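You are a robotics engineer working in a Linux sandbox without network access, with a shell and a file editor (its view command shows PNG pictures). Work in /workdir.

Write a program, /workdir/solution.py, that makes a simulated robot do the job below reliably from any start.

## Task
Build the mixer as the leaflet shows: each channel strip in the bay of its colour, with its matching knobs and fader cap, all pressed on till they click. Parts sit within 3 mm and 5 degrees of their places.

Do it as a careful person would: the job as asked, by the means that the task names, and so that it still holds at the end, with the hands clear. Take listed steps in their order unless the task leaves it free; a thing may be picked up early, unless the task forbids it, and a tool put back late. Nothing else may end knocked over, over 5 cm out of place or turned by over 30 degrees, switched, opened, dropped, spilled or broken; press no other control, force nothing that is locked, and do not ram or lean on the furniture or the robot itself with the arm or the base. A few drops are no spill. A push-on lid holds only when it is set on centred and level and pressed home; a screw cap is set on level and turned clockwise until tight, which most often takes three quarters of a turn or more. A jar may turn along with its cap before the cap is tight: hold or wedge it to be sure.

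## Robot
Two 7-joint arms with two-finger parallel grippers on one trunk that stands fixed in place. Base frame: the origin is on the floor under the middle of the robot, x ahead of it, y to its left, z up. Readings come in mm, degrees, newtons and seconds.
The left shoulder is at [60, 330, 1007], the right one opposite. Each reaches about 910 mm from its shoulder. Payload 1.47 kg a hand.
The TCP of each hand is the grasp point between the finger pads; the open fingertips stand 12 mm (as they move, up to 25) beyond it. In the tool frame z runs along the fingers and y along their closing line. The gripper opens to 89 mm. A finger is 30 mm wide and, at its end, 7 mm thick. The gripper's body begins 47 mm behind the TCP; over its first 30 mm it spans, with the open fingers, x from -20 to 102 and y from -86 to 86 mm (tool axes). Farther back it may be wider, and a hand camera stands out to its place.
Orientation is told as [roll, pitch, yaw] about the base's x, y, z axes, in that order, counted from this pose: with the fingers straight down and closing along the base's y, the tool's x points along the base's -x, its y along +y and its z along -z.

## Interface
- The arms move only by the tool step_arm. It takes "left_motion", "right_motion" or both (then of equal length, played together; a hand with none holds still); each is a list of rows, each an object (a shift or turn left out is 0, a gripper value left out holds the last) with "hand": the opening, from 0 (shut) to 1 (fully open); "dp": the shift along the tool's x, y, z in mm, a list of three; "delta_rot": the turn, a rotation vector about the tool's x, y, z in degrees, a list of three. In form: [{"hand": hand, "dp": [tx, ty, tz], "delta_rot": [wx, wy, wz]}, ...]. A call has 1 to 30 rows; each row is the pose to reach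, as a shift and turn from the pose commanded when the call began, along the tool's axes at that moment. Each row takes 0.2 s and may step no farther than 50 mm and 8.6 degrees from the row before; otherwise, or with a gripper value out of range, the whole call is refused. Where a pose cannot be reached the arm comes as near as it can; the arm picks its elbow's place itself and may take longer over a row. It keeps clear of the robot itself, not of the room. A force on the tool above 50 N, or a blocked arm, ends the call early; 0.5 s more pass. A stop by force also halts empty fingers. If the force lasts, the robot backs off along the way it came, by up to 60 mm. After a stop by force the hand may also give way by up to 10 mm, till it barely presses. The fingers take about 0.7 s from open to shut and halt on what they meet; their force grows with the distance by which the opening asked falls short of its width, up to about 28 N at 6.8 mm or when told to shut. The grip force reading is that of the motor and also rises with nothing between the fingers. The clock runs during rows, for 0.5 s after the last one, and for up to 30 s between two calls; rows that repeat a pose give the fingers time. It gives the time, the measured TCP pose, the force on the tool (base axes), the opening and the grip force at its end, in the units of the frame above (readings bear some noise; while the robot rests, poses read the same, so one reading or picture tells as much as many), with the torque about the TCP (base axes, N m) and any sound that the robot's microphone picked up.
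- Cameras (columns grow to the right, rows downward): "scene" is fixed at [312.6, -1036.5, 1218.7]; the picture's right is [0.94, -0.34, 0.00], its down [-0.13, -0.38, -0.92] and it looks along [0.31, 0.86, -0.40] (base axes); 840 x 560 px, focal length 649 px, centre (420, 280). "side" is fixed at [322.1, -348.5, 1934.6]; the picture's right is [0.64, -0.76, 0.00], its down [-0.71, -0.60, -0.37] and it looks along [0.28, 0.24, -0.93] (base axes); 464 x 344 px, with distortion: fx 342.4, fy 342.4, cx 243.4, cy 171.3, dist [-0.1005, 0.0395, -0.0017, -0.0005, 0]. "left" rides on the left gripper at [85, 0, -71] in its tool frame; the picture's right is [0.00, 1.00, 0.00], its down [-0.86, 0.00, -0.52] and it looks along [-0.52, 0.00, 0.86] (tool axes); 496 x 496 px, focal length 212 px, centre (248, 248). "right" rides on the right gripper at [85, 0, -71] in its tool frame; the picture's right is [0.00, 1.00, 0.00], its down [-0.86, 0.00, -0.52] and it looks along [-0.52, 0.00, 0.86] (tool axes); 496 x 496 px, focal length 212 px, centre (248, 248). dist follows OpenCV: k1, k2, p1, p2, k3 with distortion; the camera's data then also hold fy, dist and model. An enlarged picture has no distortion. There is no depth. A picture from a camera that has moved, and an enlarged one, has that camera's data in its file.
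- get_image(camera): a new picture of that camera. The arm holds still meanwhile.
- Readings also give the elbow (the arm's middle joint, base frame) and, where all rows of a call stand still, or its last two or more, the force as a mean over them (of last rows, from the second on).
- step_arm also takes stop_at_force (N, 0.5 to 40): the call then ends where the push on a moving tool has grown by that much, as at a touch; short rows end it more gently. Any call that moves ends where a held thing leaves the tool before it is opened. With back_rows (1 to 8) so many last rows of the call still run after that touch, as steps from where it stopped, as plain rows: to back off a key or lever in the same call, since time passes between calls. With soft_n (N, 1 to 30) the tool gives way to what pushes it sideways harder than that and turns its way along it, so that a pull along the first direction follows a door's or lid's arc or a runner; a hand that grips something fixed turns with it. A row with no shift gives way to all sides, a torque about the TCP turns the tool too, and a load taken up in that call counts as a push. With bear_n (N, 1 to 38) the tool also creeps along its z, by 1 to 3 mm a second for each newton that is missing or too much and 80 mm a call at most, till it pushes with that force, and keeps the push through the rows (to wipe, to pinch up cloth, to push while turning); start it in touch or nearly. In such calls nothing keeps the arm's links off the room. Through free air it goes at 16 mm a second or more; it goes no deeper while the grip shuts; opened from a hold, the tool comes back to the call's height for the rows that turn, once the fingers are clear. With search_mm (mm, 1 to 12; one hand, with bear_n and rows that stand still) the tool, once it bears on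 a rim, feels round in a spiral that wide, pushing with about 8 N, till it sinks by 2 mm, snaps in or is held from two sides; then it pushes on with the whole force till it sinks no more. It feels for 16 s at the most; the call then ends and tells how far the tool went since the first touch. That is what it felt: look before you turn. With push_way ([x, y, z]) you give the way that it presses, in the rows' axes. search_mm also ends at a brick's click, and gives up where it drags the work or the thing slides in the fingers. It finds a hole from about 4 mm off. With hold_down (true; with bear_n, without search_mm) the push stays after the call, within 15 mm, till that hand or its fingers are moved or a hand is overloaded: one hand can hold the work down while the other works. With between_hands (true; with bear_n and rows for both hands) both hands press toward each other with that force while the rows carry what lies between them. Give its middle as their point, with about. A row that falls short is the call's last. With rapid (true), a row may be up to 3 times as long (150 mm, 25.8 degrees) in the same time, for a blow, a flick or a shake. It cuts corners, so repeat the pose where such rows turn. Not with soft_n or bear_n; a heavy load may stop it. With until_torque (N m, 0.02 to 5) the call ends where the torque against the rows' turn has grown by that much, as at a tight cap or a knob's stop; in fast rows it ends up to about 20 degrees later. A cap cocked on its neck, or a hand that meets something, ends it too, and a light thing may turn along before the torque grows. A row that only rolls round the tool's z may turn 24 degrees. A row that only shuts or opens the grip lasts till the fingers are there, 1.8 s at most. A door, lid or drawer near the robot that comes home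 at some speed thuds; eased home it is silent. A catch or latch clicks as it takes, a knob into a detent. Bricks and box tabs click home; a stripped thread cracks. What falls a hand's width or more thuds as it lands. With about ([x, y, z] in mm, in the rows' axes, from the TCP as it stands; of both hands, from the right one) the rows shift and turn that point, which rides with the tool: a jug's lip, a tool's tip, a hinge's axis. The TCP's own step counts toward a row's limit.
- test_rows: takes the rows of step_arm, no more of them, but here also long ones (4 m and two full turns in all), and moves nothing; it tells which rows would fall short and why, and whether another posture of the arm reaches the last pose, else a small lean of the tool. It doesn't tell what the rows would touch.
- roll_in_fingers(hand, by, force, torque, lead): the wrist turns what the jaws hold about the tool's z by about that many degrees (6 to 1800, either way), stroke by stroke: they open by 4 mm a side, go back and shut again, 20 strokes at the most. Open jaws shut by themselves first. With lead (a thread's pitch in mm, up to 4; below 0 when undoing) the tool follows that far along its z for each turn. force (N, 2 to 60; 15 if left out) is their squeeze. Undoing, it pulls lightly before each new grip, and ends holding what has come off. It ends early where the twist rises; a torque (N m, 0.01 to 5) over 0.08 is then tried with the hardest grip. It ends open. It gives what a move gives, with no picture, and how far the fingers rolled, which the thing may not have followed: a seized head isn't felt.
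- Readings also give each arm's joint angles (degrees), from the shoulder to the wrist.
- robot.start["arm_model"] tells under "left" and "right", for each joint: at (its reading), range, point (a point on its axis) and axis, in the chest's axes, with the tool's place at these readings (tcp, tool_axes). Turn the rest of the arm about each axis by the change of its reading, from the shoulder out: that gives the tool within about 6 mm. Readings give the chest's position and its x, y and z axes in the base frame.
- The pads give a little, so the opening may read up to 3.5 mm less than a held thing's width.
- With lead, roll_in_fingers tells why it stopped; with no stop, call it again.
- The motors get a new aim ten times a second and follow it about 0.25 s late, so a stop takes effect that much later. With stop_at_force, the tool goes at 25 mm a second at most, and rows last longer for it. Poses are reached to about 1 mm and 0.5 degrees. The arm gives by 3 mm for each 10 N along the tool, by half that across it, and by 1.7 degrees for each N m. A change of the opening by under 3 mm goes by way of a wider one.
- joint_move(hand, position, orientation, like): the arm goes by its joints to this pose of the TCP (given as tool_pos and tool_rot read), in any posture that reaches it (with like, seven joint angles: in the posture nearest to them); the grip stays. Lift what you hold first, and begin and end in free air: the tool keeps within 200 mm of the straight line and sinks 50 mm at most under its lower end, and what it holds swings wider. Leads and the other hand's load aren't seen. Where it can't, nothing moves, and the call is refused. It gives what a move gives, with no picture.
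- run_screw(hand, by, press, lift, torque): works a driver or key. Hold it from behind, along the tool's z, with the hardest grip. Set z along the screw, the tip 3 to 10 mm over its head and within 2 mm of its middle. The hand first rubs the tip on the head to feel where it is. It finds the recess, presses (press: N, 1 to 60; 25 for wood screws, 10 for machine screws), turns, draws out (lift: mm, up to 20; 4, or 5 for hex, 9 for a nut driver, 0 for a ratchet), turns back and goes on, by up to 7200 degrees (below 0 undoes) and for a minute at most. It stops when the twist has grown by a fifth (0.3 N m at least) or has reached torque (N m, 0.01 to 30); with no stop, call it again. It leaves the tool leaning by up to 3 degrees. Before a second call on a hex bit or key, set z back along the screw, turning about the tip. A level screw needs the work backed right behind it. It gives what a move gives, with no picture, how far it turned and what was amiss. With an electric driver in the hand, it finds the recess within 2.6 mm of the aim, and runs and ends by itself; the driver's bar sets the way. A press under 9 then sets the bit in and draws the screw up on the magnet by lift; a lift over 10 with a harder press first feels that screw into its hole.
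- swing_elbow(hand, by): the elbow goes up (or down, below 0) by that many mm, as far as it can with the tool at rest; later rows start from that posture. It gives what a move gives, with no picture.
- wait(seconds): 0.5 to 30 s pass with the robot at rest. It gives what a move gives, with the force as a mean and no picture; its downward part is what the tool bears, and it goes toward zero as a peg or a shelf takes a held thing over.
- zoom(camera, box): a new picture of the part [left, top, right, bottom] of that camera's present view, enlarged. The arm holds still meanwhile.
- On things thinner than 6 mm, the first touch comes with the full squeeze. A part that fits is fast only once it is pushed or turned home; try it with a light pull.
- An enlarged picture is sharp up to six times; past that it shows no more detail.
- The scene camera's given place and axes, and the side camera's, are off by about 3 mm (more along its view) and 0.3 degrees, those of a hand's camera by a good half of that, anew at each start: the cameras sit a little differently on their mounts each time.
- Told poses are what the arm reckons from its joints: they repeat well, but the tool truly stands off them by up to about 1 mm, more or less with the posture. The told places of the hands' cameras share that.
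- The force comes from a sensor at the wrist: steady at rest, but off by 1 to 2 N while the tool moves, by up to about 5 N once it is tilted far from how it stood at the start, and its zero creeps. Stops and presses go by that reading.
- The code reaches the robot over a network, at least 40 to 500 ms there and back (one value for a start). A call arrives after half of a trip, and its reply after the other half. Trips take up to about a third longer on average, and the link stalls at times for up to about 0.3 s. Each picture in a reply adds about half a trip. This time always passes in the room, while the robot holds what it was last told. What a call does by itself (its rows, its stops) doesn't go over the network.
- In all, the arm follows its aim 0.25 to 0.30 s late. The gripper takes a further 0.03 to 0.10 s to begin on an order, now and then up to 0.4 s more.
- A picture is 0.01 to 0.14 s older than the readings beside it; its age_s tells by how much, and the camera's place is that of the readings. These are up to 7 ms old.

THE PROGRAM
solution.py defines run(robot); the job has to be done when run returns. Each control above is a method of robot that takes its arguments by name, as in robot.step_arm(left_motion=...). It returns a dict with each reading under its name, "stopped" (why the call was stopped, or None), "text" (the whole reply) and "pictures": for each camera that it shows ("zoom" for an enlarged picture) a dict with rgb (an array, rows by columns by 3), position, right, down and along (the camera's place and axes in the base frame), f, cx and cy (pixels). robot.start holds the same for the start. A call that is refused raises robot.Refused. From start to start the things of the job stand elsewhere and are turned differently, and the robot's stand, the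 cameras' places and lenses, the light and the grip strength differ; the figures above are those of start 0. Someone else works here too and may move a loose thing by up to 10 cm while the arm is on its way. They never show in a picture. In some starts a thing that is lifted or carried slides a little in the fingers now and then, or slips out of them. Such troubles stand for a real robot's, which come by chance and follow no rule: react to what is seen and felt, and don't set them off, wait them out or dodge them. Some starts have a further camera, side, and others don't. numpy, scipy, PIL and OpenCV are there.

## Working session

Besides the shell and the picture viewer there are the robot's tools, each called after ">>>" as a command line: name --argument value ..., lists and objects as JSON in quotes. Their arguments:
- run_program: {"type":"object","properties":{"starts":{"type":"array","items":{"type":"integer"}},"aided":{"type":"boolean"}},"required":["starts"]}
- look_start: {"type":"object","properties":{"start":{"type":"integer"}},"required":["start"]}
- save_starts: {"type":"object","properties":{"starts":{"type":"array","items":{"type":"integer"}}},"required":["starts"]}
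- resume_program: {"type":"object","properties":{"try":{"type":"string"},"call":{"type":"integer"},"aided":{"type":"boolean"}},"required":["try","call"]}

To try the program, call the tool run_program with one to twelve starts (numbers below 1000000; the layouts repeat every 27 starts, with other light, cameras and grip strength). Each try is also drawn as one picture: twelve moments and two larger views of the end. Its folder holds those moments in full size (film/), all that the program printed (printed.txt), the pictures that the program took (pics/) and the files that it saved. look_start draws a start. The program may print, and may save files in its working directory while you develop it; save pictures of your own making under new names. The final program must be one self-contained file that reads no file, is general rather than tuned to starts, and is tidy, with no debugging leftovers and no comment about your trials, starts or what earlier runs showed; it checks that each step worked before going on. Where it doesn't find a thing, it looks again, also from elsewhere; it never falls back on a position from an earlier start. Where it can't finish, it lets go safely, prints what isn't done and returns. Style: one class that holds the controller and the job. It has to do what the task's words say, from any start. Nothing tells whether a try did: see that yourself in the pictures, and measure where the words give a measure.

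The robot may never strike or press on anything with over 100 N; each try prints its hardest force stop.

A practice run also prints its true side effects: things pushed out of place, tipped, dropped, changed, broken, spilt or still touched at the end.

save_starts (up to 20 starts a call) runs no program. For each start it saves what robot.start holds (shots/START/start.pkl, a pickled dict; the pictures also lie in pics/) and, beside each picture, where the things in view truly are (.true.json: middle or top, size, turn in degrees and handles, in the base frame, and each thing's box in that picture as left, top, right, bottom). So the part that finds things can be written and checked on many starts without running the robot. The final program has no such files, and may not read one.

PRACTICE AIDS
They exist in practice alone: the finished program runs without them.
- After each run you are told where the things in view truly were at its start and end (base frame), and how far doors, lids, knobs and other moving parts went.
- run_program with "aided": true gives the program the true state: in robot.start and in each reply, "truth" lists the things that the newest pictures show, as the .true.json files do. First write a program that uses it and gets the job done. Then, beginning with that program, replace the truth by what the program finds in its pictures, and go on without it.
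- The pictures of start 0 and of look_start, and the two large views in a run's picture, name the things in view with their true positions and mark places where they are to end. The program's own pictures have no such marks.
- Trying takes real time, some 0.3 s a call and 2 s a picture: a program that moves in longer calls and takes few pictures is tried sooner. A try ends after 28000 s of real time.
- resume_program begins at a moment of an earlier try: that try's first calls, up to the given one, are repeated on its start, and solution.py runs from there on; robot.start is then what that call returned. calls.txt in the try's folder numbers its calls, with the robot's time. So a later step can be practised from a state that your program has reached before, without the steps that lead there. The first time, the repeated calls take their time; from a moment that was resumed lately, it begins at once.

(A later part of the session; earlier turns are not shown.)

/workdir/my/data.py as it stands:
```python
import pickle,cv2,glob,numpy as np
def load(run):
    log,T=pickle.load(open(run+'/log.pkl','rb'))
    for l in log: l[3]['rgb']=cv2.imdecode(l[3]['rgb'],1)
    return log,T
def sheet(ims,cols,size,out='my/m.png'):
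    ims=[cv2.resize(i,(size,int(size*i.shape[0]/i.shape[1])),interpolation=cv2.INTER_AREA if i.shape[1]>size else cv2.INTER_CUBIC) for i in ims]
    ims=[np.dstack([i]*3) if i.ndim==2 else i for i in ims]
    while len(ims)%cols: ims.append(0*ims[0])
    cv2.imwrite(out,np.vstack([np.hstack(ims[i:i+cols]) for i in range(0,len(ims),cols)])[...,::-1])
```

```bash
cd /workdir && cat src/20_views.py src/30_fit.py
```

```text
# ---------------------------------------------------------------- pictures

def lens_of(picture):
    return pose(picture['position'], np.column_stack([picture[k] for k in ('right', 'down', 'along')]))


def project(view, points):
    local = (np.asarray(points, float) - view.lens[:3, 3]) @ view.lens[:3, :3]
    return local[..., :2] / np.maximum(local[..., 2:], 1) * view.f + view.centre


def rays(view, pixels):
    flat = (np.asarray(pixels, float) - view.centre) / view.f
    return unit(np.concatenate([flat, np.ones_like(flat[..., :1])], -1) @ view.lens[:3, :3].T)


def hidden(eye, points, boxes):
    """Whether one of the boxes lies between the eye and each point."""
    way = points - eye + 1e-9
    result = np.zeros(way.shape[:-1], bool)
    for low, high in boxes:
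        first, second = (low - eye) / way, (high - eye) / way
        enter, leave = np.minimum(first, second).max(-1), np.maximum(first, second).min(-1)
        result |= (enter < leave) & (enter < 0.997) & (enter > 0)
    return result


def behind_gripper(view, points, margin):
    boxes = [(np.subtract(low, margin), np.add(high, margin)) for low, high in gripper_boxes(view.opening)]
    inward = np.linalg.inv(view.tool)
    return hidden(apply(inward, view.lens[:3, 3]), apply(inward, points), boxes[:11])


def unblocked(view):
    """Mask of the pixels that the gripper does not cover."""
    height, width = view.rgb.shape[:2]
    pixels = np.stack(np.meshgrid(np.arange(2, width, 4), np.arange(2, height, 4)), -1)
    free = ~behind_gripper(view, view.lens[:3, 3] + 400 * rays(view, pixels), 3)
    return cv2.resize(free.astype(np.uint8), (width, height), interpolation=cv2.INTER_NEAREST)


def calibrate(views):
    """Correction of the camera's told pose, and the points that several views agree on."""
    sift = cv2.SIFT_create(1500, contrastThreshold=0.015)
    features = [sift.detectAndCompute(cv2.cvtColor(view.rgb, cv2.COLOR_RGB2GRAY), unblocked(view))
                for view in views]
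    sights = []
    for first, second in itertools.combinations(range(len(views)), 2):
        for best, other in cv2.BFMatcher().knnMatch(features[first][1], features[second][1], 2):
            if best.distance < 0.75 * other.distance:
                sights.append([(index, *features[index][0][key].pt)
                               for index, key in ((first, best.queryIdx), (second, best.trainIdx))])
    sights = np.array(sights)
    lenses = np.array([view.lens for view in views])[sights[..., 0].astype(int)]
    flat = (sights[..., 1:] - 0.25 - views[0].centre) / views[0].f
    local = unit(np.concatenate([flat, np.ones_like(flat[..., :1])], -1))

    def meet(change):
        moved = lenses @ pose(change[:3], turn(change[3:]))
        ways = np.einsum('nkij,nkj->nki', moved[..., :3, :3], local)
        normal, base = np.cross(ways[:, 0], ways[:, 1]), moved[:, 1, :3, 3] - moved[:, 0, :3, 3]
        spread = np.linalg.norm(normal, axis=1) + 1e-9
        depth = np.sum(np.cross(base, ways[:, 1]) * normal, 1) / spread ** 2
        miss = np.sum(normal * base, 1) / spread / np.maximum(depth, 100) * views[0].f
        return miss, moved[:, 0, :3, 3] + depth[:, None] * ways[:, 0], (spread > 0.15) & (depth > 100)

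    miss, _, usable = meet(np.zeros(6))
    usable &= np.abs(miss) < 6
    change = least_squares(lambda x: np.append(meet(x)[0][usable], x / np.repeat([4, 0.3], 3)),
                           np.zeros(6), loss='cauchy', f_scale=0.4).x
    miss, points, _ = meet(change)
    return pose(change[:3], turn(change[3:])), points[usable & (np.abs(miss) < 0.7)]


def commonest(values, width):
    """The middle of the densest cluster of values."""
    near = np.abs(values[:, None] - values[::5]) < width
    return np.median(values[near[:, near.sum(0).argmax()]])


def disc(radius):
    return cv2.getStructuringElement(cv2.MORPH_ELLIPSE, (2 * int(radius) + 1,) * 2)


def hsv_of(rgb):
    hue, saturation, value = cv2.split(cv2.cvtColor(rgb.astype(np.float32) / 255, cv2.COLOR_RGB2HSV))
    return (hue + 60) % 360 - 60, saturation, value


def likeness(view, colour):
    """How much each pixel looks like a part's colour, from 0 to 1."""
    smooth = cv2.GaussianBlur(view.rgb, (0, 0), 0.8)
    hue, saturation, value = hsv_of(smooth)
    if colour not in HUES:
        brightness = np.log((smooth.min(2) / 255 + 0.02) / np.median(value[view.free > 0]))
        return np.clip((brightness + 0.5) / 1.5, 0, 1) * np.clip((0.33 - saturation) / 0.12, 0, 1)
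    low, high, least = HUES[colour]
    return np.clip(np.minimum(hue - low, high - hue) / 4 + 0.5, 0, 1) * np.clip(3 * saturation / least - 2, 0, 1)


# ---------------------------------------------------------------- maps of the desk

def cell_of(points):
    """Row and column of the map cells under points."""
    cells = np.rint((np.asarray(points)[..., :2] - MAP_CORNER) / CELL).astype(int)
    return tuple(np.moveaxis(np.clip(cells, 0, np.subtract(MAP_SHAPE, 1)), -1, 0))


def place_of(rows, columns):
    return np.stack([rows, columns], -1) * CELL + MAP_CORNER


def from_above(view, image, height):
    """An image of the view, laid on the map as it would lie on a level plane."""
    plane = np.array([[0, CELL, MAP_CORNER[0]], [CELL, 0, MAP_CORNER[1]], [0, 0, height], [0, 0, 1]])
    camera = np.array([[view.f, 0, view.centre[0]], [0, view.f, view.centre[1]], [0, 0, 1]])
    return cv2.warpPerspective(image, camera @ np.linalg.inv(view.lens)[:3] @ plane, MAP_SHAPE[::-1],
                               flags=cv2.INTER_LINEAR | cv2.WARP_INVERSE_MAP)


def votes(views, images, height):
    """For each map cell at a height: the sum of the views' images there, and how many views show it."""
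    total = sum(from_above(view, np.dstack([image * view.free, view.free]).astype(np.float32), height)
                for view, image in zip(views, images))
    return total[..., 0], total[..., 1]


def blobs(views, colour, height, widths, lengths):
    """Patches of a colour and size at a height, with how clearly each stands out from around it."""
    total, seen = votes(views, [likeness(view, colour) for view in views], height)
    share = cv2.GaussianBlur(total / np.maximum(seen, 1.5), (0, 0), widths[0] / 6 / CELL)
    found = []
    for level in np.arange(0.2, 0.9, 0.05):
        count, labels, stats, _ = cv2.connectedComponentsWithStats((share > level).astype(np.uint8))
        for label in np.flatnonzero(stats[:, cv2.CC_STAT_AREA] * CELL ** 2 > 0.7 * widths[0] * lengths[0])[1:]:
            left, top, columns, rows, area = stats[label]
            places = place_of(*np.nonzero(labels[top:top + rows, left:left + columns] == label))
            spread, axes = np.linalg.eigh(np.cov(places.T))
            width, length = np.sqrt(12 * np.abs(spread))
            if not (widths[0] < width < widths[1] and lengths[0] < length < lengths[1]
                    and area * CELL ** 2 > 0.75 * width * length):
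                continue
            place = np.append(places.mean(0) + np.array([top, left]) * CELL, height)
            same = [blob for blob in found if np.linalg.norm(blob.place - place) < lengths[1] / 3]
            if same:
                same[0].clarity += 1
            else:
                found.append(Record(colour=colour, place=place, yaw=bearing(axes[:, 1]), clarity=1))
    return found


# ---------------------------------------------------------------- models made of edges

def line(start, end, first, second, count, weight=1.0, inner=0.4):
    """Samples of a straight edge between two faces: point, direction, both normals, two weights.

    weight counts where the edge is an outline, inner where both of its faces are seen."""
    start, end = np.array(start, float), np.array(end, float)
    steps = (np.arange(count) + 0.5) / count
    return [(*(start + t * (end - start)), *unit(end - start), *first, *second, weight, inner) for t in steps]


def rectangle(low, high, z, counts, up=1, flat=False, **weights):
    """A level rectangle: the rim of a box's top or bottom, or if flat a marking on it."""
    corners = [(low[0], low[1], z), (high[0], low[1], z), (high[0], high[1], z), (low[0], high[1], z)]
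    sides = [(0, -1, 0), (1, 0, 0), (0, 1, 0), (-1, 0, 0)]
    return [sample for k in range(4) for sample in
            line(corners[k], corners[(k + 1) % 4], (0, 0, up), (0, 0, up) if flat else sides[k],
                 counts[k % 2], **weights)]


def uprights(low, high, count):
    """The four upright edges of a box."""
    return [sample for (x, a), (y, b) in itertools.product(((low[0], -1), (high[0], 1)), ((low[1], -1), (high[1], 1)))
            for sample in line((x, y, low[2]), (x, y, high[2]), (a, 0, 0), (0, b, 0), count)]


def slope(around, rise):
    """Normal of a round face, at an angle around its axis and an angle above the level."""
    return yawed(around) @ turn([0, -rise, 0])[:, 0]


def ring(radius, z, below, above, **weights):
    return [sample for around in range(0, 360, 15) for sample in
            line(yawed(around) @ (radius, -1, z), yawed(around) @ (radius, 1, z),
                 slope(around, below), slope(around, above), 1, **weights)]


def flank(low, high, count):
    """Outline samples of a cone's side, from one (radius, height) to another."""
    rise = bearing([high[1] - low[1], low[0] - high[0]])
    return [sample for around in range(0, 360, 15) for sample in
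            line(yawed(around) @ (low[0], 0, low[1]), yawed(around) @ (high[0], 0, high[1]),
                 slope(around - 7.5, rise), slope(around + 7.5, rise), count, inner=0)]


def make_model(samples, boxes=()):
    table = np.array(samples, float)
    return Record(points=table[:, :3], directions=table[:, 3:6], first=table[:, 6:9], second=table[:, 9:12],
                  outline=table[:, 12], inner=table[:, 13], boxes=[np.array(box, float) for box in boxes])


def knob_model():
    return make_model(ring(8.45, -8.5, -90, 0) + flank((7.95, -4), (7.5, 7.7), 5)
                      + ring(7.5, 7.7, 2, 50, inner=0) + ring(7.03, 8.6, 50, 90, inner=0.8)
                      + rectangle((1.5, -0.65), (6.5, 0.65), 8.7, (5, 0), flat=True, inner=1.2))


def cap_model():
    body = (-11.95, -6.95, -6.5), (11.95, 6.95, 3.5)
    return make_model(rectangle(*body, -6.5, (8, 5), up=-1) + uprights(*body, 4)
                      + rectangle((-11.5, -6.5), (11.5, 6.5), 6.35, (8, 5), inner=0.6)
                      + rectangle((-0.65, -5.8), (0.65, 5.8), 6.5, (0, 5), flat=True, inner=1.2))


def strip_model():
    plate, body = ((-80, -20.6, 17), (80, 20.6, 20)), ((-72.5, -17, -17), (57.3, 17, 17))
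    return make_model(rectangle(*plate, 20, (20, 8), inner=0.7) + rectangle(*plate, 17, (20, 8), up=-1, inner=0.2)
                      + rectangle((-71.7, -16.2), (56.5, 16.2), -16.2, (12, 6), up=-1, weight=0.6, inner=0.2)
                      + uprights((-72.5, -17, -14), (57.3, 17, 15), 5)
                      + rectangle((-64.5, -1.75), (-5, 1.75), 20, (10, 1), flat=True, inner=1), [plate, body])


def frame_model(empty):
    """The bays' labels, the rims of the empty bays and the plates in the others."""
    samples = []
    for side, is_empty in zip(BAYS, empty):
        samples += rectangle((92, side - 18.7), (101.5, side + 18.7), 19, (2, 5), flat=True, inner=1)
        if is_empty:
            samples += rectangle((-65.75, side - 17.75), (65.75, side + 17.75), 0, (10, 4), flat=True, inner=1)
        else:
            samples += rectangle((-72.5, side - 20.6), (87.5, side + 20.6), 3, (10, 4), flat=True, inner=1)
    return make_model(samples)


MODELS = {'knob': knob_model(), 'cap': cap_model(), 'strip': strip_model()}


# ---------------------------------------------------------------- fitting

def edge_image(view, colour):
    """Edge strength by direction (two layers, at double angle) and likeness to a colour."""
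    level = cv2.GaussianBlur(np.log(view.rgb.astype(np.float32) + 20), (0, 0), 1.0)
    across, down = (cv2.Sobel(level, -1, *order) / 8 for order in ((1, 0), (0, 1)))
    return np.dstack([np.sum(across ** 2 - down ** 2, 2), np.sum(2 * across * down, 2),
                      likeness(view, colour)]).astype(np.float32)


def sample_image(image, pixels):
    pixels = pixels.astype(np.float32)
    return np.concatenate([cv2.remap(image, pixels[k:k + 30000], None, cv2.INTER_LINEAR,
                                     borderMode=cv2.BORDER_REPLICATE) for k in range(0, len(pixels), 30000)])


def match_edges(model, poses, view, image, reach, coloured, blockers):
    """For each pose and sample: its lever, the direction across it, its weight, and the best edge near it."""
    axes, eye = poses[:, :3, :3].transpose(0, 2, 1), view.lens[:3, 3]
    levers = model.points @ axes
    points = levers + poses[:, None, :3, 3]
    own_eye = np.einsum('kij,kj->ki', axes, eye - poses[:, :3, 3])[:, None]
    first, second = (np.sum((own_eye - model.points) * normal, -1) > 0 for normal in (model.first, model.second))
    weights = np.where(first & second, model.inner, (first ^ second) * model.outline)
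    pixels = project(view, points)
    weights *= np.all((pixels > 3) & (pixels < np.array(image.shape[1::-1]) - 4), -1)
    weights *= ~hidden(own_eye, model.points, [(low + 1, high - 1) for low, high in model.boxes])
    across = unit(np.cross(points - eye, model.directions @ axes))
    across *= np.where(np.sum(across * ((model.first + model.second) @ axes), -1) < 0, -1, 1)[..., None]
    shown = np.nonzero(weights)
    covered = behind_gripper(view, points[shown], 0.7)
    for frame, boxes in blockers:
        covered |= hidden(apply(np.linalg.inv(frame), eye), apply(np.linalg.inv(frame), points[shown]), boxes)
    weights[shown] *= ~covered
    shown = np.nonzero(weights)
    offsets, strengths = np.zeros((2, *weights.shape))
    if len(shown[0]):
        per_mm = project(view, points[shown] + across[shown]) - pixels[shown]
        scale = np.median(np.linalg.norm(per_mm, axis=1))
        step = np.clip(reach * scale / 10, 0.7, 2.5) / scale
        gap = int(np.ceil(2.5 / scale / step))
        steps = step * np.arange(-int(reach / step) - gap, int(reach / step) + gap + 1)
        profile = sample_image(image, pixels[shown][:, None] + steps[:, None] * per_mm[:, None])
        along = project(view, points[shown] + (model.directions @ axes)[shown]) - pixels[shown]
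        double = 2 * np.arctan2(along[:, 1:], along[:, :1]).astype(np.float32)
        energy = np.maximum(-profile[..., 0] * np.cos(double) - profile[..., 1] * np.sin(double), 1e-9)
        before, middle, after = (energy[:, gap + k:len(steps) - gap + k] for k in (-1, 0, 1))
        strength = middle / (np.hypot(profile[..., 0], profile[..., 1])[:, gap:-gap] + 0.0005)
        strength *= (middle >= before) & (middle >= after)
        if coloured:
            fall = np.clip(2 * (profile[:, :-2 * gap, 2] - profile[:, 2 * gap:, 2]), 0, 1)
            strength = np.where((first ^ second)[shown][:, None], np.sqrt(strength) * (0.4 + 0.6 * fall), strength)
        best = np.arange(len(strength)), np.argmax(strength / (1 + (steps[gap:-gap] / reach) ** 2), 1)
        a, b, c = (np.sqrt(values[best]) for values in (before, middle, after))
        offsets[shown] = steps[gap:-gap][best[1]] + step * np.clip((c - a) / (4 * b - 2 * a - 2 * c + 1e-9), -0.5, 0.5)
        strengths[shown] = strength[best]
    return levers, across, weights, offsets, strengths


def fit(model, views, guesses, spread, reach, colour=None, axes=np.eye(3), blockers=()):
    """The pose, near one of the guesses, at which a model's edges lie best on the pictures' edges.

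    spread tells how far the guesses may be off, along and about the axes. Returns the pose with
    its quality (the share of the edges that were found) and score (found less missing)."""
    images = [edge_image(view, colour) for view in views]
    guesses = np.array(guesses).reshape(-1, 4, 4)
    poses = guesses.copy()
    both = np.kron(np.eye(2), axes)
    prior = both @ np.diag(np.append(spread[:3], np.radians(spread[3:])) ** -2.0) @ both.T
    pixel = np.median([np.linalg.norm(view.lens[:3, 3] - poses[0, :3, 3]) / view.f for view in views])
    reaches = np.maximum([*np.geomspace(reach, 0.9, 7), 0.8, 0.8], 2 * pixel)
    for done, reach in enumerate(reaches, 1):
        matches = [match_edges(model, poses, view, image, reach, colour, blockers)
                   for view, image in zip(views, images)]
        levers, across, weights, offsets, strengths = (np.concatenate(part, 1) for part in zip(*matches))
        found = weights * strengths / (1 + (2 * offsets / reach) ** 2)
        scores = np.sum(found - 0.4 * weights, 1)
        if done == len(reaches):
            best = scores.argmax()
            return Record(pose=poses[best], score=scores[best] / len(views),
                          quality=found[best].sum() / max(weights[best].sum(), 10))
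        trust = found / (1 + (2 * offsets / reach) ** 2) / (0.5 * reach) ** 2
        rows = np.concatenate([across, np.cross(levers, across)], -1)
        drift = np.hstack([poses[:, :3, 3] - guesses[:, :3, 3],
                           np.radians(turn_of(poses[:, :3, :3] @ guesses[:, :3, :3].transpose(0, 2, 1)))])
        weighted = (rows * trust[..., None]).transpose(0, 2, 1)
        change = np.linalg.solve(weighted @ rows + prior, weighted @ offsets[..., None] - prior @ drift[..., None])
        poses[:, :3, 3] += change[:, :3, 0]
        poses[:, :3, :3] = turn(np.degrees(change[:, 3:, 0])) @ poses[:, :3, :3]
        if done > 1:
            keep = np.argsort(-scores)[:max(6, len(poses) // 3)]
            poses, guesses = poses[keep], guesses[keep]
```

```bash
cd /workdir && cat src/40_find.py src/50_plan.py; cat my/debug.py; cat my/lib.py
```

```text
# ---------------------------------------------------------------- finding things

def find_frame(views, empty):
    """The frame's pose, guessed from patches that look like its labels, or None."""
    labels = [blob for colour in HUES for blob in blobs(views, colour, DECK + 19, (5, 16), (28, 46))]
    guesses = [pose(blob.place, yawed(blob.yaw % 180 - 90)) @ pose([-96.75, -side, -19])
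               for blob in labels for side in BAYS]
    if not guesses:
        return None
    found = fit(frame_model(empty), views, guesses, [5, 5, 3, 0.3, 0.3, 6], 7)
    return found if found.quality > 0.45 else None


def colour_share(views, colour, points):
    """How much the points look like a colour in the views, on average."""
    total, seen = np.sum([cv2.remap(np.dstack([likeness(view, colour) * view.free, view.free]).astype(np.float32),
                                    project(view, points)[None].astype(np.float32), None, cv2.INTER_LINEAR)[0]
                          for view in views], (0, 1))
    return total / max(seen, 1)


def read_labels(views, frame):
    """The colour of each bay."""
    table = [[colour_share(views, colour, apply(frame, [(96.75, side + y, 19) for y in (-12, -6, 0, 6, 12)]))
              for colour in COLOURS] for side in BAYS]
    return [COLOURS[k] for k in linear_sum_assignment(table, maximize=True)[1]]


def patch_centre(views, colour, near):
    """The middle of the small patch of a colour that the views agree on, near a place."""
    across = np.arange(-30, 31, 1.5)
    offsets = np.stack(np.meshgrid(across, across, np.arange(-6, 13, 2)), -1).reshape(-1, 3)
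    scores = []
    for view in views:
        scale, image = view.f / np.linalg.norm(near - view.lens[:3, 3]), likeness(view, colour).astype(np.float32)
        image = cv2.GaussianBlur(image, (0, 0), 6 * scale) - cv2.GaussianBlur(image, (0, 0), 12 * scale)
        scores.append(sample_image(image, project(view, near + offsets)[:, None])[:, 0].clip(0))
    return near + offsets[np.argmax(np.prod(scores, 0) * np.exp(-np.sum(offsets ** 2, 1) / 30 ** 2))]


def turned_all_round(frame, step):
    return [frame @ pose(axes=yawed(angle)) for angle in range(0, 360, step)]


def measure_strip(views, colour, near):
    """The fit of a strip that stands, leans or lies about along the x of a pose."""
    level = pose(near[:3, 3], yawed(bearing(near[:3, 0])))
    tips = [(0, 0, 0), (0, 6, 0), (0, -6, 0), (20, 0, 0), (-20, 0, 0), (85, 0, 0), (-85, 0, 0)]
    guesses = [level @ pose((along, 0, up), yawed(yaw) @ turn(tip))
               for tip, yaw, along, up in itertools.product(tips, (0, 180), (-8, 8), (-5, 5))]
    return Record(kind='strip', **vars(fit(MODELS['strip'], views, guesses, [15, 15, 10, 15, 15, 15], 14, colour)))


def measure_small(views, colour, near):
    """The fit of a knob or of a cap, whichever is better, in any posture near a pose."""
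    tips = {'knob': {(0, 0, 0): 360, (180, 0, 0): 360, (0, 90, 0): 15, (0, 25, 0): 45},
            'cap': dict.fromkeys([(0, 0, 0), (180, 0, 0), (90, 0, 0), (0, 90, 0), (0, 25, 0), (25, 0, 0)], 15)}
    centre = patch_centre(views, colour, near[:3, 3])
    fits = []
    for kind, steps in tips.items():
        guesses = [guess @ pose(axes=turn(tip)) for tip, step in steps.items() for up in (-4, 1)
                   for guess in turned_all_round(raised(pose(centre), up), step)]
        found = fit(MODELS[kind], views, guesses, [5, 5, 6, 25, 25, 25], 6, colour)
        if kind == 'knob':
            found = fit(MODELS[kind], views, turned_all_round(found.pose, 10), [1, 1, 1, 8, 8, 15], 1, colour)
        fits.append(Record(kind=kind, **vars(found)))
    return max(fits, key=lambda found: found.quality)


def measure_held(view, part, expected):
    """The fit of a part in the fingers: as it was gripped, unless it has plainly slid since."""
    model, axes = MODELS[part.kind], view.tool[:3, :3]
    steady = fit(model, [view], [shifted(expected, axes @ (x, y, 0)) for x in (-2, 0, 2) for y in (-2, 0, 2)],
                 [3, 3, 3, 0.7, 0.7, 2], 3, part.colour)
    guesses = [pose(expected[:3, 3] + axes @ (x, 0, z), turn(axes[:, 1] * angle) @ expected[:3, :3])
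               for x, z, angle in itertools.product((-8, -4, 0, 4, 8), (-4, 0, 4, 8), range(-20, 21, 10))]
    slid = fit(model, [view], guesses, [4, 3, 4, 2, 8, 2], 4, part.colour, axes)
    return slid if slid.quality > steady.quality + 0.1 else steady


def covers(thing, place):
    """Whether a place lies within a thing's outline, seen from above."""
    corners = apply(thing.pose, np.vstack([box_corners(*box) for box in SOLIDS[thing.kind]]))
    return cv2.pointPolygonTest(cv2.convexHull(corners[:, :2].astype(np.float32)), place[:2].tolist(), False) > 0


def without_parts(view, parts):
    """The view with the pixels of known things masked out."""
    free = view.free.copy()
    for part in parts:
        corners = apply(part.pose, np.vstack([box_corners(low - 2, high + 2) for low, high in SOLIDS[part.kind]]))
        if np.all(apply(np.linalg.inv(view.lens), corners)[:, 2] > 50):
            cv2.fillConvexPoly(free, cv2.convexHull(project(view, corners).astype(np.int32)), 0)
    return Record(**{**vars(view), 'free': free})


def surface_masks(view):
    """Pixels that show the desk or a tray, and those that show a tray's grey mat."""
    hue, saturation, value = hsv_of(cv2.GaussianBlur(view.rgb, (0, 0), 0.8))
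    value /= np.median(value[view.free > 0])
    wood = (hue > 0) & (hue < 38) & (saturation < 0.6) & (saturation * value < 0.9) & (value > 0.35)
    grey = (saturation < 0.25) & (value > 0.5) & (value < 1.8)
    either = cv2.morphologyEx((wood | grey).astype(np.uint8), cv2.MORPH_CLOSE, disc(1))
    either = cv2.morphologyEx(either | 1 - view.free, cv2.MORPH_OPEN, disc(5)) > 0
    return either, grey & (saturation < 0.16)


def outline_on_map(places):
    """The map cells within the hull of places."""
    rows, columns = cell_of(places)
    hull = cv2.convexHull(np.column_stack([columns, rows]).astype(np.int32))
    return cv2.fillConvexPoly(np.zeros(MAP_SHAPE, np.uint8), hull, 1)


def stamped(heights, parts):
    """A height map with parts set into it."""
    heights = heights.copy()
    for part in parts:
        points = apply(part.pose, solid_points(part.kind, 1.4))
        np.maximum.at(heights, cell_of(points), points[:, 2].astype(np.float32))
    return heights


def keep_out(frame):
    """Heights of the leaflet that leans behind the frame, and of walls around the work area."""
    x, y = np.moveaxis(place_of(*np.indices(MAP_SHAPE)), -1, 0)
    behind, aside = x - frame[0, 3], y - frame[1, 3]
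    leaflet = np.clip(2.7 * (behind - 150), 0, 300) * (np.abs(aside) < 290)
    return np.where((behind > 260) | (np.abs(y) > 840), 300, leaflet).astype(np.float32)


def map_clutter(views, parts, front):
    """Heights of the trays and of what stands on the desk: space is free where views look through it."""
    views = [without_parts(view, parts) for view in views]
    surfaces, mats = zip(*map(surface_masks, views))
    heights, standing = np.zeros(MAP_SHAPE, np.float32), np.ones(MAP_SHAPE, bool)
    standing[:cell_of([front, 0])[0]] = False
    for height in range(12, 72, 6):
        through, seen = votes(views, surfaces, height)
        standing &= (through < np.minimum(1.5, 0.4 * seen)) & (seen > 1.5)
        heights[standing] = height + 4
    heights = cv2.morphologyEx(heights, cv2.MORPH_OPEN, disc(2))
    shaded = cv2.dilate(stamped(np.zeros_like(heights), parts), disc(24 / CELL)) > 0
    count, labels = cv2.connectedComponents((heights > 0).astype(np.uint8))
    for label in range(1, count):
        if shaded[labels == label].mean() > 0.8:
            heights[labels == label] = 0
    heights = cv2.morphologyEx(heights, cv2.MORPH_CLOSE, disc(10))
    inside, seen = votes(views, mats, TRAY)
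    mat = cv2.morphologyEx(((inside > 0.5 * seen) & (heights == 0)).astype(np.uint8), cv2.MORPH_OPEN, disc(5))
    mat |= cv2.morphologyEx(mat, cv2.MORPH_CLOSE, np.ones((1, 90), np.uint8)) & (inside >= 0.2 * seen)
    for contour in cv2.findContours(mat, cv2.RETR_EXTERNAL, cv2.CHAIN_APPROX_SIMPLE)[0]:
        if cv2.contourArea(contour) * CELL ** 2 > 8000:
            middle, size, angle = cv2.minAreaRect(contour)
            tray = outline_on_map(place_of(*cv2.boxPoints((middle, np.add(size, 12 / CELL), angle)).T[::-1]))
            heights = np.maximum(heights, np.float32(TRAY) * tray)
    return cv2.dilate(heights, disc(1))


# ---------------------------------------------------------------- planning

def resting_axes(kind, frame):
    """Axes, in a part's own frame, with z toward the side that is up and, if it lies, x toward its foot."""
    up = frame[2, :3]
    if kind == 'knob' and abs(up[2]) < 0.71:
        top = unit(up * [1, 1, 0])
    else:
        top = np.sign(up) * np.eye(3)[np.abs(up).argmax()]
    ahead = [0, 1, 0] if top[2] else [0, 0, -1]
    return np.column_stack([ahead, np.cross(top, ahead), top])


def make_grip(axes, corner, tilt, width, play, cost, swing=0):
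    """A grip, in the part's frame, with the pads' lowest corner at corner; swing is how far it tips the part."""
    tool = axes @ aim(0, tilt)
    place = corner - tool @ [-np.copysign(16, tilt), 0, fingertip(width)]
    return Record(tool=pose(place, tool), width=width, opening=round(width + play), cost=cost, swing=swing)


def plain_grips(kind, rest):
    """Grips from above on a part that rests so."""
    middle, half = BODIES[kind]
    grips = []
    for heading in range(0, 360, 15 if kind == 'knob' and rest[2, 2] else 90):
        axes = rest @ yawed(heading)
        _, across, up = np.sqrt(axes.T ** 2 @ np.square(half))
        round_sides = kind == 'knob' and abs(axes[2, 0]) > 0.5
        for tilt, lift, play in itertools.product((-30, -15, 0, 15, 30, 38, 45, 52, 60), (0, 3, 6), (12, 6)):
            if 2 * across < FULL_OPENING - 12 and not (round_sides and lift):
                back = np.copysign(1, tilt) * np.interp(abs(tilt), [0, 15, 30, 45, 60], [16, 9, 3.5, 0, -3.5])
                corner = middle + axes @ [-back, 0, max(-up, up - 17) + 3.5 + lift]
                cost = abs(tilt - 30) / 40 + (tilt < 0) + (tilt > 45) + (2.5 * lift / min(up, 8.5)) ** 2 + 3 * (play < 12)
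                grips.append(make_grip(axes, corner, tilt, 2 * across, play, cost))
    return grips


def tipping_grips(kind, rest):
    """Grips from the top's side with which a lying part is swung up until it falls on its foot.

    A strip is taken by its fader lever and front shaft for that."""
    if kind == 'strip':
        return [make_grip(rest, [-10, 0, 0] + rest @ [-47, 0, -19.7], 38, 68, 12, 0, 75)] if rest[1, 2] else []
    _, across, up = np.sqrt(rest.T ** 2 @ np.square(BODIES[kind][1]))
    return [make_grip(rest, rest @ [-1, 0, 3.5 - up], 55, 2 * across, 12, 0, 70)]


def ramp(value, easy, limit):
    excess = np.clip((value - easy) / (limit - easy), 0, None)
    return 1.5 * excess ** 2 + BARRED * (excess > 1)


def reach_cost(arm, tools):
    """Cost of tool poses for an arm: its stretch, the twist of its wrist, and reaching across the body."""
    cost = 0
    for rise in (0, 90):
        way = tools[:, :3, 3] + [0, 0, rise] - WRIST_BACK * tools[:, :3, 2] - arm.points[0]
        along = np.sum(way * tools[:, :3, 2], 1)
        across = np.linalg.norm(np.cross(way, tools[:, :3, 2]), axis=1) - WRIST_ASIDE
        cost = np.maximum(cost, ramp(np.hypot(along, across), 580, WRIST_REACH))
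    crossing = np.maximum(-arm.side * tools[:, 1, 3], -arm.side * (way[:, 1] + arm.points[0][1]))
    return cost + ramp(np.abs(wrap(heading_of(tools) - bearing(way))), 80, 140) + ramp(crossing, 60, 260)


def widened(heights):
    """A height map in layers: what is surely solid, then the map with ever wider margins."""
    return np.dstack([0.75 * cv2.erode(heights, disc(4 / CELL)),
                      *(cv2.dilate(heights, disc(margin / CELL)) for margin in (0, 4, 10))])


def clearance(layers, tools, points):
    """How high points of the tool stay over each layer, for each of the tool poses."""
    points = apply_each(tools, points)
    return np.min(points[..., 2:] - layers[cell_of(points)], 1)


def grip_costs(arms, layers, grips, poses):
    """Costs of holding a part at poses, by grip, arm and pose."""
    table = np.zeros((len(grips), len(arms), len(poses)))
    for costs, grip in zip(table, grips):
        tools = poses @ grip.tool
        costs += [reach_cost(arm, tools) for arm in arms]
        near = costs.min(0) < 3 * BARRED
        gaps = clearance(layers, tools[near], gripper_points(grip.opening))
        costs[:, near] += np.clip((2 - gaps) / 2, 0, 1) @ [BARRED, 8, 4, 0.8] + np.clip(-gaps[:, 1], 0, 20) / 5
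    return table


def free_spots(heights, kind, area, random):
    """Level places within an area, on the desk or a tray, with room for a part that lies along their y."""
    half = (27, 86) if kind == 'strip' else (26, 26)
    footprint = box_points((-half[0], -half[1], 0), (half[0], half[1], 0), 6)
    spots = np.tile(np.eye(4), (20000, 1, 1))
    spots[:, :2, 3] = random.uniform(*area, (len(spots), 2))
    spots[:, :3, :3] = turn(np.outer(random.uniform(0, 360, len(spots)), [0, 0, 1]))
    points = apply_each(spots, footprint)
    under = heights[cell_of(points)]
    spots[:, 2, 3] = under.max(1)
    free = (np.ptp(under, axis=1) == 0) & (spots[:, 2, 3] <= TRAY) & (points[..., 0].min(1) > area[0][0])
    return spots[free][:200]


def set_down(kind, rest, grip, spots):
    """A part's poses at the spots: where it is let go, and where it then comes to rest."""
    poses = []
    for swing in (grip.swing, 90 * bool(grip.swing)):
        tipped = pose(axes=turn([0, swing, 0]) @ rest.T)
        poses.append(spots @ raised(tipped, -apply(tipped, solid_points(kind, 5))[:, 2].min()))
    return poses


def plan_move(part, seats, arms, layers, spots):
    """The cheapest next move of a part: into its seat, or to a spot from which that is easier; or None.

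    seats are the poses that count as seated. The plan names the arm, the grip and the seat or spot."""
    def priced(grips, poses):
        return grip_costs(arms, layers, grips, poses) + np.array([grip.cost for grip in grips])[:, None, None]

    def best_few(grips, costs):
        order = np.argsort(costs.min((1, 2)))[:30]
        return [grips[k] for k in order], costs[order].min(2, keepdims=True)

    def cheapest(grips, costs, goals, into_seat):
        grip, arm, goal = np.unravel_index(costs.argmin(), costs.shape)
        return Record(part=part, rest=rest, grip=grips[grip], arm=arms[arm], goal=goals[goal],
                      into_seat=into_seat, cost=costs.min())

    rest = resting_axes(part.kind, part.pose)
    upright = rest[2, 2] > 0
    plain, tipping = plain_grips(part.kind, rest), [] if upright else tipping_grips(part.kind, rest)
    for grip, failed in itertools.product(plain + tipping, part.failed):
        grip.cost += 4 * (apart(part.pose @ grip.tool, failed)[1] < 12)
    mounting = plain if upright else plain_grips(part.kind, resting_axes(part.kind, pose()))
    seating = grip_costs(arms, layers, mounting, np.array([raised(seat, STRIP_DROP * (part.kind == 'strip'))
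                                                           for seat in seats]))
    plans = []
    if upright:
        plans.append(cheapest(plain, priced(plain, part.pose[None]) + seating, seats, True))
    if len(spots) and not (plans and plans[0].cost < REGRIP):
        mounting, seating = best_few(mounting, seating + np.array([grip.cost for grip in mounting])[:, None, None])
        for grips in filter(None, (plain, tipping)):
            grips, taking = best_few(grips, priced(grips, part.pose[None]))
            released, landed = set_down(part.kind, rest, grips[0], spots)
            costs = taking + grip_costs(arms, layers, grips, released)
            if landed[0, 2, 2] > 0.5:
                after = (grip_costs(arms, layers, mounting, landed) + seating).min((0, 1))
            else:
                after = 2 * REGRIP + (0 if grips[0].swing or not tipping else priced(tipping, landed).min((0, 1)))
            after = np.minimum(after, BARRED / 2 + np.log1p(after))
            carry = np.linalg.norm(spots[:, :3, 3] - part.pose[:3, 3], axis=1) / 300
            plans.append(cheapest(grips, np.where(costs < BARRED, costs + after + carry + REGRIP, np.inf),
                                  spots, False))
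    plans = [plan for plan in plans if plan.cost < (BARRED if plan.into_seat else np.inf)]
    return min(plans, key=lambda plan: plan.cost, default=None)


# ===== DEV ONLY =====
import pickle, time, sys, traceback
np.set_printoptions(suppress=True, precision=1, linewidth=170)
_S = Record(n=0, k=0, b=None, truth=None)
def _p(*a): print(f'[{_S.n}]', *a)
def _d(T): return f"{T[:3,3]} {Rotation.from_matrix(T[:3,:3]).as_euler('xyz',degrees=True)}"
def _t(T): return 'h%.0f t%.0f' % (heading_of(T), np.degrees(np.arcsin(T[2, 0])))
_call = MixerBuilder.call
def call(self, control, **a):
    _S.b = self
    try: r = _call(self, control, **a)
    except self.robot.Refused as e:
        _p('REFUSED', control, str(e)[:200]); raise
    _S.n += 1
    if r.get('truth'): _S.truth = r['truth']
    ex = [l for l in r['text'].split('\n') if l and l != r['stopped'] and not l.startswith(('t:', 'left_', 'right_', 'chest', 'left joints', 'right joints', 'stops so')) and 'times; it has' not in l and l != 'taken']
    if control in ('step_arm', 'joint_move') and (ex or r['stopped']):
        h = a.get('hand') or ('left' if 'left_motion' in a else 'right')
        _p('  ', control, (r['stopped'] or '').replace('the force on the tool changed by as much as was asked; the commanded pose now lies on the row\'s line, as far along as the tool got', 'TOUCH'), '|', ' / '.join(ex)[:230], 'F', r[h + '_wrist_force'], 'w', r[h + '_gripper_width'])
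    return r
MixerBuilder.call = call
_fit = fit
def fit(model, views, guesses, spread, reach, colour=None, axes=np.eye(3), blockers=()):
    r = _fit(model, views, guesses, spread, reach, colour, axes, blockers)
    who = sys._getframe(1).f_code.co_name
    if who not in ('measure_small', 'measure_strip'):
        g = np.array(guesses).reshape(-1, 4, 4); g0 = g[len(g) // 2].copy(); g0[:3, 3] = g[:, :3, 3].mean(0)
        _p('   fit', who, 'q%.2f s%.0f' % (r.quality, r.score), 'd', r.pose[:3, 3] - g0[:3, 3], turn_of(r.pose[:3, :3] @ g0[:3, :3].T), 'at', r.pose[:3, 3])
    _LOG.append((_S.n, who, [v.id for v in views], colour, r.pose, r.quality, np.array(guesses)[:200] if who not in ('measure_small', 'measure_strip') else None,
                 next((k for k, m in MODELS.items() if m is model), None) or (_S.b.empty_bays()), blockers))
    return r
_LOG, _VIEWS, _PLANS = [], [], []
_look = MixerBuilder.look
def look(self, arm, *a):
    v = _look(self, arm, *a); v.id = len(_VIEWS); v.n = _S.n; v.hand = arm.hand; v.truth = _S.truth; _VIEWS.append(v); return v
MixerBuilder.look = look
def _wrap(name, show):
    f = getattr(MixerBuilder, name)
    def g(self, *a, **k):
        r = f(self, *a, **k); show(self, r, *a); return r
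    setattr(MixerBuilder, name, g)
_wrap('inspect', lambda s, r, c, near, strip: _p('inspect', c, near[:3, 3], 'q', [float(round(l[5], 2)) for l in _LOG[-(1 if strip else 2):]], r and (r.kind + ' ' + _d(r.pose))))
_wrap('survey', lambda s, r: _p('survey', [(a.hand, float(round(a.desk, 1)), a.correction[:3, 3]) for a in s.arms]))
def _plan(s, r, seat):
    _p('PLAN', seat.name, 't', s.readings['t'], r and f"{r.arm.hand} {r.part.pose[:3,3]} {_t(r.part.pose @ r.grip.tool)} open {r.grip.opening} sw {r.grip.swing} -> {'SEAT ' + _t(r.goal @ r.grip.tool) if r.into_seat else r.goal[:3,3]} cost {r.cost:.1f}")
    _PLANS.append((_S.n, pickle.dumps((s.frame, s.seats, s.loose, seat, r))))
_wrap('choose', _plan)
_move = MixerBuilder.move
def move(self, arm, goal, step=40, **o):
    r = _move(self, arm, goal, step, **o); who = sys._getframe(1).f_code.co_name
    e = self.measured(arm)[:3, 3] - goal[:3, 3]
    if who in ('press_on', 'press') or not r or np.linalg.norm(e) > 2.5: _p('   move', who, 'err', e, 'F', self.readings[arm.hand + '_wrist_force'])
    return r
MixerBuilder.move = move
def run(robot):
    b = MixerBuilder(robot)
    try: b.run()
    except BaseException: traceback.print_exc(file=sys.stdout)
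    for v in _VIEWS: v.rgb = cv2.imencode('.jpg', v.rgb, [cv2.IMWRITE_JPEG_QUALITY, 97, cv2.IMWRITE_JPEG_SAMPLING_FACTOR, cv2.IMWRITE_JPEG_SAMPLING_FACTOR_444])[1]; v.free = None
    pickle.dump(dict(views=_VIEWS, fits=_LOG, plans=_PLANS, clutter=b.clutter.astype(np.int16), arms=b.arms, area=b.area), open('dev.pkl', 'wb'))
    _p('END', 'OK' if b.seats and all(s.done for s in b.seats) else 'INCOMPLETE', 't', b.readings['t'], 'pics', len(_VIEWS))
import glob,pickle,time,sys,os
for _f in sorted(glob.glob('/workdir/src/[0-7]*.py')): exec(compile(open(_f).read(),_f,'exec'))
np.set_printoptions(suppress=True,precision=2,linewidth=170)
from data import load,sheet
def lean(axis): return np.degrees(np.arccos(np.clip(axis[2], -1, 1)))
TOLD=np.linalg.inv(pose())  # set below
def told_mount():
    s=pickle.load(open('/workdir/shots/0/start.pkl','rb'))
    tool=pose(s['left_tool_pos'],Rotation.from_euler('xyz',s['left_tool_rot'],degrees=True).as_matrix()@TOOL_DOWN)
    return np.linalg.inv(tool)@lens_of(s['pictures']['left'])
def mk(l,corr=np.eye(4),desk=0):
    p=l[3]; v=Record(rgb=p['rgb'],f=p['f'],centre=np.array([p['cx'],p['cy']])-.5,tool=raised(l[2],-desk),lens=raised(lens_of(p)@corr,-desk),opening=88.8,hand=l[1],tag=l[0],truth=l[4])
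    v.free=unblocked(v); return v
def scene(run):
    L,T=load(run); f=run+'/cal.pkl'
    if not os.path.exists(f):
        C={}
        for h in('left','right'):
            corr,pts=calibrate([mk(l) for l in L if l[0]=='survey' and l[1]==h]); C[h]=(corr,commonest(pts[:,2],2))
            print(run,h,len(pts),corr[:3,3],turn_of(corr[:3,:3]),round(C[h][1],2))
        pickle.dump(C,open(f,'wb'))
    C=pickle.load(open(f,'rb'))
    return [mk(l,*C[l[1]]) for l in L],T
RUNS=sorted(glob.glob('/workdir/runs/01[01]*'))
def overlay(model,view,P,colour=None,crop=None,size=240,gamma=.75):
    lv,ac,w,off,st=[a[0] for a in match_edges(model,P[None],view,edge_image(view,colour),0.8,colour,())]
    uv=project(view,lv+P[:3,3]); im=(255*(view.rgb/255.)**gamma).astype(np.uint8); o=np.zeros(2); k=size/im.shape[1]
    if crop:
        r=int(crop*view.f/np.linalg.norm(P[:3,3]-view.lens[:3,3])); o=np.clip(project(view,P[:3,3]).astype(int)-r,0,max(0,496-2*r)); im=im[o[1]:o[1]+2*r,o[0]:o[0]+2*r]; k=size/im.shape[1]
    im=cv2.resize(im,(size,size),interpolation=cv2.INTER_CUBIC if k>1 else cv2.INTER_AREA)
    for p,ww,s,d in zip(uv,w,st,off):
        if ww>0: cv2.circle(im,tuple(int(a) for a in ((p-o+.5)*k-.5)*16),20,(0,255,255) if s/(1+(d/.4)**2)>.4 else (255,0,255),-1,cv2.LINE_AA,4)
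    return im
def colour_at(v,P):
    uv=project(v,P).astype(int); sub=v.rgb[uv[1]-25:uv[1]+25,uv[0]-25:uv[0]+25]
    return max(HUES,key=lambda c:likeness(Record(rgb=sub),c).mean())
def pairs():
    for r in RUNS:
        V,T=scene(r); C=[v for v in V if v.tag=='close']
        for a,b in zip(C[::2],C[1::2]):
            P=np.array(a.truth['centre'])-[0,0,760]
            yield r[-9:],[a,b],a.truth,P,colour_at(a,P)
def tips(kind,P,yaw=0):
    if kind=='strip':
        return [pose(P+[0,0,dz]+yawed(yaw)@[dx,0,0],yawed(yaw+a)@turn(t)) for t in[(0,0,0),(0,6,0),(0,-6,0),(20,0,0),(-20,0,0),(85,0,0),(-85,0,0)] for a in(0,180) for dz in(-6,4) for dx in(-8,8)]
def parts_of(r):
    V,T=scene(r); S=[v for v in V if v.tag=='survey']; P=[Record(kind='frame',pose=pickle.load(open(r+'/frame.pkl','rb')))]
    for t in T:
        c=np.array(t['centre'])-[0,0,760]
        if 'strip' in t['name']: P.append(Record(kind='strip',pose=pose(c-[0,0,8],yawed(t['yaw']+90))))
        else: P.append(Record(kind='knob' if 'knob' in t['name'] else 'cap',pose=pose(c,yawed(t['yaw']+90))))
    return S,P
def arm_of(hand,s=None):
    s=s or pickle.load(open('/workdir/shots/0/start.pkl','rb')); told=s['arm_model'][hand]
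    chest = pose(np.array(s['chest position'])-[0,0,760], np.array(s['chest axes']).T)
    tool=pose(np.array(s[hand+'_tool_pos'])-[0,0,760],Rotation.from_euler('xyz',s[hand+'_tool_rot'],degrees=True).as_matrix()@TOOL_DOWN)
    return Record(hand=hand,side=SIDES[hand],joints=np.array(told['at']), limits=np.array(told['range']), tool=tool,points=apply(chest, told['point']), axes=unit(np.array(told['axis'])) @ chest[:3, :3].T)
def dev(run):
    D=pickle.load(open(glob.glob(f'/workdir/runs/{run}*')[-1]+'/dev.pkl','rb')) if not os.path.isdir(run) else pickle.load(open(run+'/dev.pkl','rb'))
    return Record(**D)
def vw(D,i):
    v=D.views[i]
    if v.free is None: v.rgb=cv2.imdecode(v.rgb,1); v.free=unblocked(v)
    return v
def plan_at(D,n): return pickle.loads([p for k,p in D.plans if k<=n][-1])
```

```bash
cd /workdir && ls runs | tail -20 && cat my/x1.py && tail -60 runs/013_start0/printed.txt | cut -c1-220; cat runs/*resume*/printed.txt 2>/dev/null | tail -40; ls -t runs | head -3
```

```text
008_start0
009_start0
010_start19
011_start113
011_start129
011_start22
011_start28
011_start35
011_start50
011_start57
011_start65
011_start7
011_start80
011_start85
011_start94
012_start0
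013_start0
014_start0
015_start0
016_start0

def run(robot):
    import pickle
    np.set_printoptions(suppress=True, precision=0, linewidth=170)
    arm=Record(joints=np.array(J),limits=np.array(LIM),points=np.array(PTS),axes=np.array(AX),tool=np.array(TOOL))
    q0=np.array(robot.start['right_joint angles']); p0=robot.start['right_tool_pos']; r0=robot.start['right_tool_rot']
    A=pose((503,-511,107),aim(-91,45)); Z=pose((760,-16,107),aim(75,45))
    for T in glide(arm,A,Z,80,22)[2:]:
        Q=postures(arm,T); Q=Q[np.unique((Q/25).round(),axis=0,return_index=True)[1]]
        for q in [*Q[np.argsort(strain(Q))][:3],None]:
            ang=Rotation.from_matrix(T[:3,:3]@TOOL_DOWN).as_euler('xyz',degrees=True); info=''
            if q is not None:
                tools=arm_chain(arm,np.linspace(q0,q,30))[0]; st=np.linspace(tools[0,:3,3],tools[-1,:3,3],30)
                info=(q,round(np.linalg.norm(tools[:,:3,3]-st,axis=1).max()),round(tools[:,2,3].min()-st[:,2].min()))
            try:
                r=robot.joint_move(hand='right',position=raised(T,760)[:3,3].tolist(),orientation=ang.tolist(),**({} if q is None else {'like':q.tolist()}))
                print('ok ',round(heading_of(T)),info,np.array(r['right_joint angles']))
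                robot.joint_move(hand='right',position=p0,orientation=r0,like=q0.tolist())
            except robot.Refused as e: print('REF',round(heading_of(T)),info)
J=[25.47, 7.01, 13.75, 99.27, -1.74, 73.96, -140.43]
LIM=[[-175.0, 175.0], [-116.0, 118.0], [-175.0, 175.0], [-3.0, 181.0], [-175.0, 175.0], [-95.0, 178.0], [-175.0, 175.0]]
PTS=[[60.0, -330.1, 246.79999999999995], [60.0, -330.1, 246.79999999999995], [92.3, -314.70000000000005, 537.5999999999999], [132.6, -281.70000000000005, 531.4], [404.2, -60.0, 510.99999999999994], [404.2, -60.0, 510.99999999999994], [462.7, -11.6, 413.99999999999994]]
AX=[[0.0, 0.0, 1.0], [-0.43009272074230154, 0.9027847204979071, 0.0], [0.11010360540158927, 0.05250171919694311, 0.992532501008877], [-0.6306925137242929, 0.7754907949788951, 0.028999655776128896], [0.7403669951750161, 0.6125726921180645, -0.27678766108109737], [-0.6375247205003154, 0.7704298739975576, -0.00020000775545107934], [-0.0001999999710000063, -0.0004999999275000157, -0.9999998550000314]]
TOOL=[[-1.0, 0.0, 0.0, 462.8], [0.0, 1.0, 0.0, -11.7], [0.0, 0.0, -1.0, 264.29999999999995], [0.0, 0.0, 0.0, 1.0]]
[350]    fit sight q0.72 s27 d [-0.5 -0.5  0.2] [ 0.  -0.  -0.2] at [732.5 -51.9  41. ]
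[352]    move press_on err [-0.7  0.3  0.2] F [-0.2, -0.2, 0.1]
[353]    move press_on err [0.4 0.  0.5] F [-0.3, -0.4, 0.0]
[354]    step_arm stopped in row 11 (right hand): TOUCH | heard: snap F [1.1, -0.8, 0.7] w 15.2
[354]    move press err [ 0.6 -0.4  8.7] F [1.1, -0.8, 0.7]
[356] PLAN green rear knob t 595.9 right [ 586.4 -450.4   16.5] h-32 t38 open 28 sw 0 -> SEAT h15 t38 cost 1.0
[361]    fit pick_up q0.88 s30 d [ 0.2 -0.3  0.1] [ 0.1  0.2 -0.3] at [ 586.6 -450.7   16.6]
[369]    fit measure_held q0.77 s18 d [-0.7 -2.   0.2] [ 0.1 -0.1 -0.4] at [797.4 -95.7  83. ]
[369]    fit measure_held q0.76 s18 d [-2.1 -2.4 -0.3] [  5.3 -20.2  -0.8] at [797.1 -95.7  80.9]
[369]    fit sight q0.73 s24 d [-0.   0.3 -0. ] [ 0.  -0.  -0.1] at [732.5 -51.6  41. ]
[371]    move press_on err [0.2 0.5 0.3] F [-0.1, -0.3, -0.1]
[372]    move press_on err [0.2 0.6 0. ] F [0.0, -0.3, -0.1]
[373]    step_arm stopped in row 12 (right hand): TOUCH | heard: snap F [1.1, 0.1, 1.0] w 15.2
[373]    move press err [0.6 0.  6.8] F [1.1, 0.1, 1.0]
[375] PLAN blue rear knob t 631.5 right [ 580.5 -221.1    8.4] h-100 t45 open 28 sw 0 -> SEAT h30 t45 cost 2.1
[382]    fit pick_up q0.82 s24 d [ 0.6 -0.1  0.2] [0.  0.5 0.2] at [ 581.2 -221.2    8.6]
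[394]    fit measure_held q0.69 s12 d [-0.8 -2.3  0.5] [ 0.1 -0.   0. ] at [ 797.3 -138.1   84. ]
[394]    fit measure_held q0.64 s11 d [-1.8 -3.1  0.3] [ 10.3 -19.3   0.5] at [ 797.5 -138.1   82.3]
[394]    fit sight q0.79 s24 d [ 0.1 -0.   0.2] [-0.  0.  0.] at [732.5 -51.6  41.2]
[396]    move press_on err [0.2 0.2 0.2] F [-0.2, -0.4, -0.1]
[397]    move press_on err [ 0.1  0.  -0. ] F [-0.1, -0.3, -0.2]
[398]    step_arm stopped in row 12 (right hand): TOUCH | heard: snap F [0.5, -0.5, 1.1] w 15.2
[398]    move press err [ 0.8 -0.1  7. ] F [0.5, -0.5, 1.1]
[400] PLAN white rear knob t 677.9 right [ 509.7 -274.3    8.5] h-58 t30 open 28 sw 0 -> SEAT h-0 t30 cost 0.8
[405]    fit pick_up q0.79 s25 d [ 0.7  0.1 -0.1] [-0.2  0.3  0.3] at [ 510.4 -274.3    8.5]
[413]    fit measure_held q0.63 s12 d [-1.3 -1.7 -1.7] [-0.1 -0.2 -0. ] at [ 796.4 -179.1   82. ]
[413]    fit measure_held q0.71 s14 d [-7.2 -1.6 -5.4] [-0.5  0.6 -0.3] at [ 791.4 -179.1   76.5]
[413]    fit sight q0.88 s16 d [ 0.2  0.2 -0.4] [ 0.  -0.  -0.2] at [732.7 -51.4  40.8]
[415]    move press_on err [ 0.1  0.2 -0.5] F [0.1, -0.3, -0.1]
[416]    move press_on err [ 0.4  0.3 -0.2] F [-0.1, -0.2, 0.2]
[417]    step_arm  | heard: snap F [0.4, 0.2, 5.2] w 16.0
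[417]    move press err [ 0.4 -0.1  4.7] F [0.4, 0.2, 5.2]
[419] PLAN red front knob t 714.8 right [ 503.4 -517.6    8.5] h-91 t45 open 28 sw 0 -> SEAT h75 t45 cost 1.7
[424]    fit pick_up q0.90 s28 d [ 0.5 -0.5  0.1] [0.  0.5 0. ] at [ 503.9 -518.1    8.5]
[430] REFUSED joint_move it found no way there; nothing moved
[431] REFUSED joint_move it found no way there; nothing moved
[432] REFUSED joint_move it found no way there; nothing moved
[432] REFUSED joint_move it found no way there; nothing moved
[433] REFUSED joint_move it found no way there; nothing moved
[434] REFUSED joint_move it found no way there; nothing moved
[436]    step_arm  | right hand out of reach, approached as far as the arm can: row 1 (row 1: the arm is stretched; short by 12.0 mm and 4.0 degrees) F [-0.3, -0.3, -0.2] w 15.2
red front knob: the right arm did not get there
[437] REFUSED joint_move it found no way there; nothing moved
[438] REFUSED joint_move it found no way there; nothing moved
[438] REFUSED joint_move it found no way there; nothing moved
[439] REFUSED joint_move it found no way there; nothing moved
[440]    step_arm  | right hand out of reach, approached as far as the arm can: row 3 (row 3: joint 7 at its end (1 is at the shoulder); short by 6.0 mm and 4.0 degrees) F [-0.1, 0.0, -0.3] w 15.2
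[440]    move swing err [ 6.  -0.2 -0.5] F [-0.1, 0.0, -0.3]
[441]    step_arm  | right hand out of reach, approached as far as the arm can: row 1 (row 1: joint 7 at its end (1 is at the shoulder); short by 4.0 mm and 1.0 degrees) F [-0.1, 0.2, -0.3] w 15.2
[441]    move lower err [ 5.3  0.3 57.2] F [-0.1, 0.2, -0.3]
  while getting clear: something is in the way
  while getting clear: the right arm did not get there
[443]    step_arm  | right hand out of reach, approached as far as the arm can: row 1 (row 1: joint 7 at its end (1 is at the shoulder); short by 16.0 mm and 5.0 degrees) F [-0.3, 0.0, -0.5] w 15.2
  while getting clear: the right arm did not get there
[457] REFUSED joint_move it found no way there; nothing moved
[460] inspect red [ 503.9 -518.1    8.5] q [0.11, 0.16] None
[471]    step_arm  | right hand out of reach, approached as far as the arm can: row 1 (row 1: the arm is stretched; short by 38.0 mm and 1.0 degrees) F [-0.5, 0.2, 0.0] w 15.2
Giving up: the right arm did not get there
Not done: red front knob, yellow front knob, green front knob, blue front knob, white front knob, red fader cap, yellow fader cap, green fader cap, blue fader cap, white fader cap
[479] END INCOMPLETE t 811.4 pics 82
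016_start0
015_start0
014_start0
```

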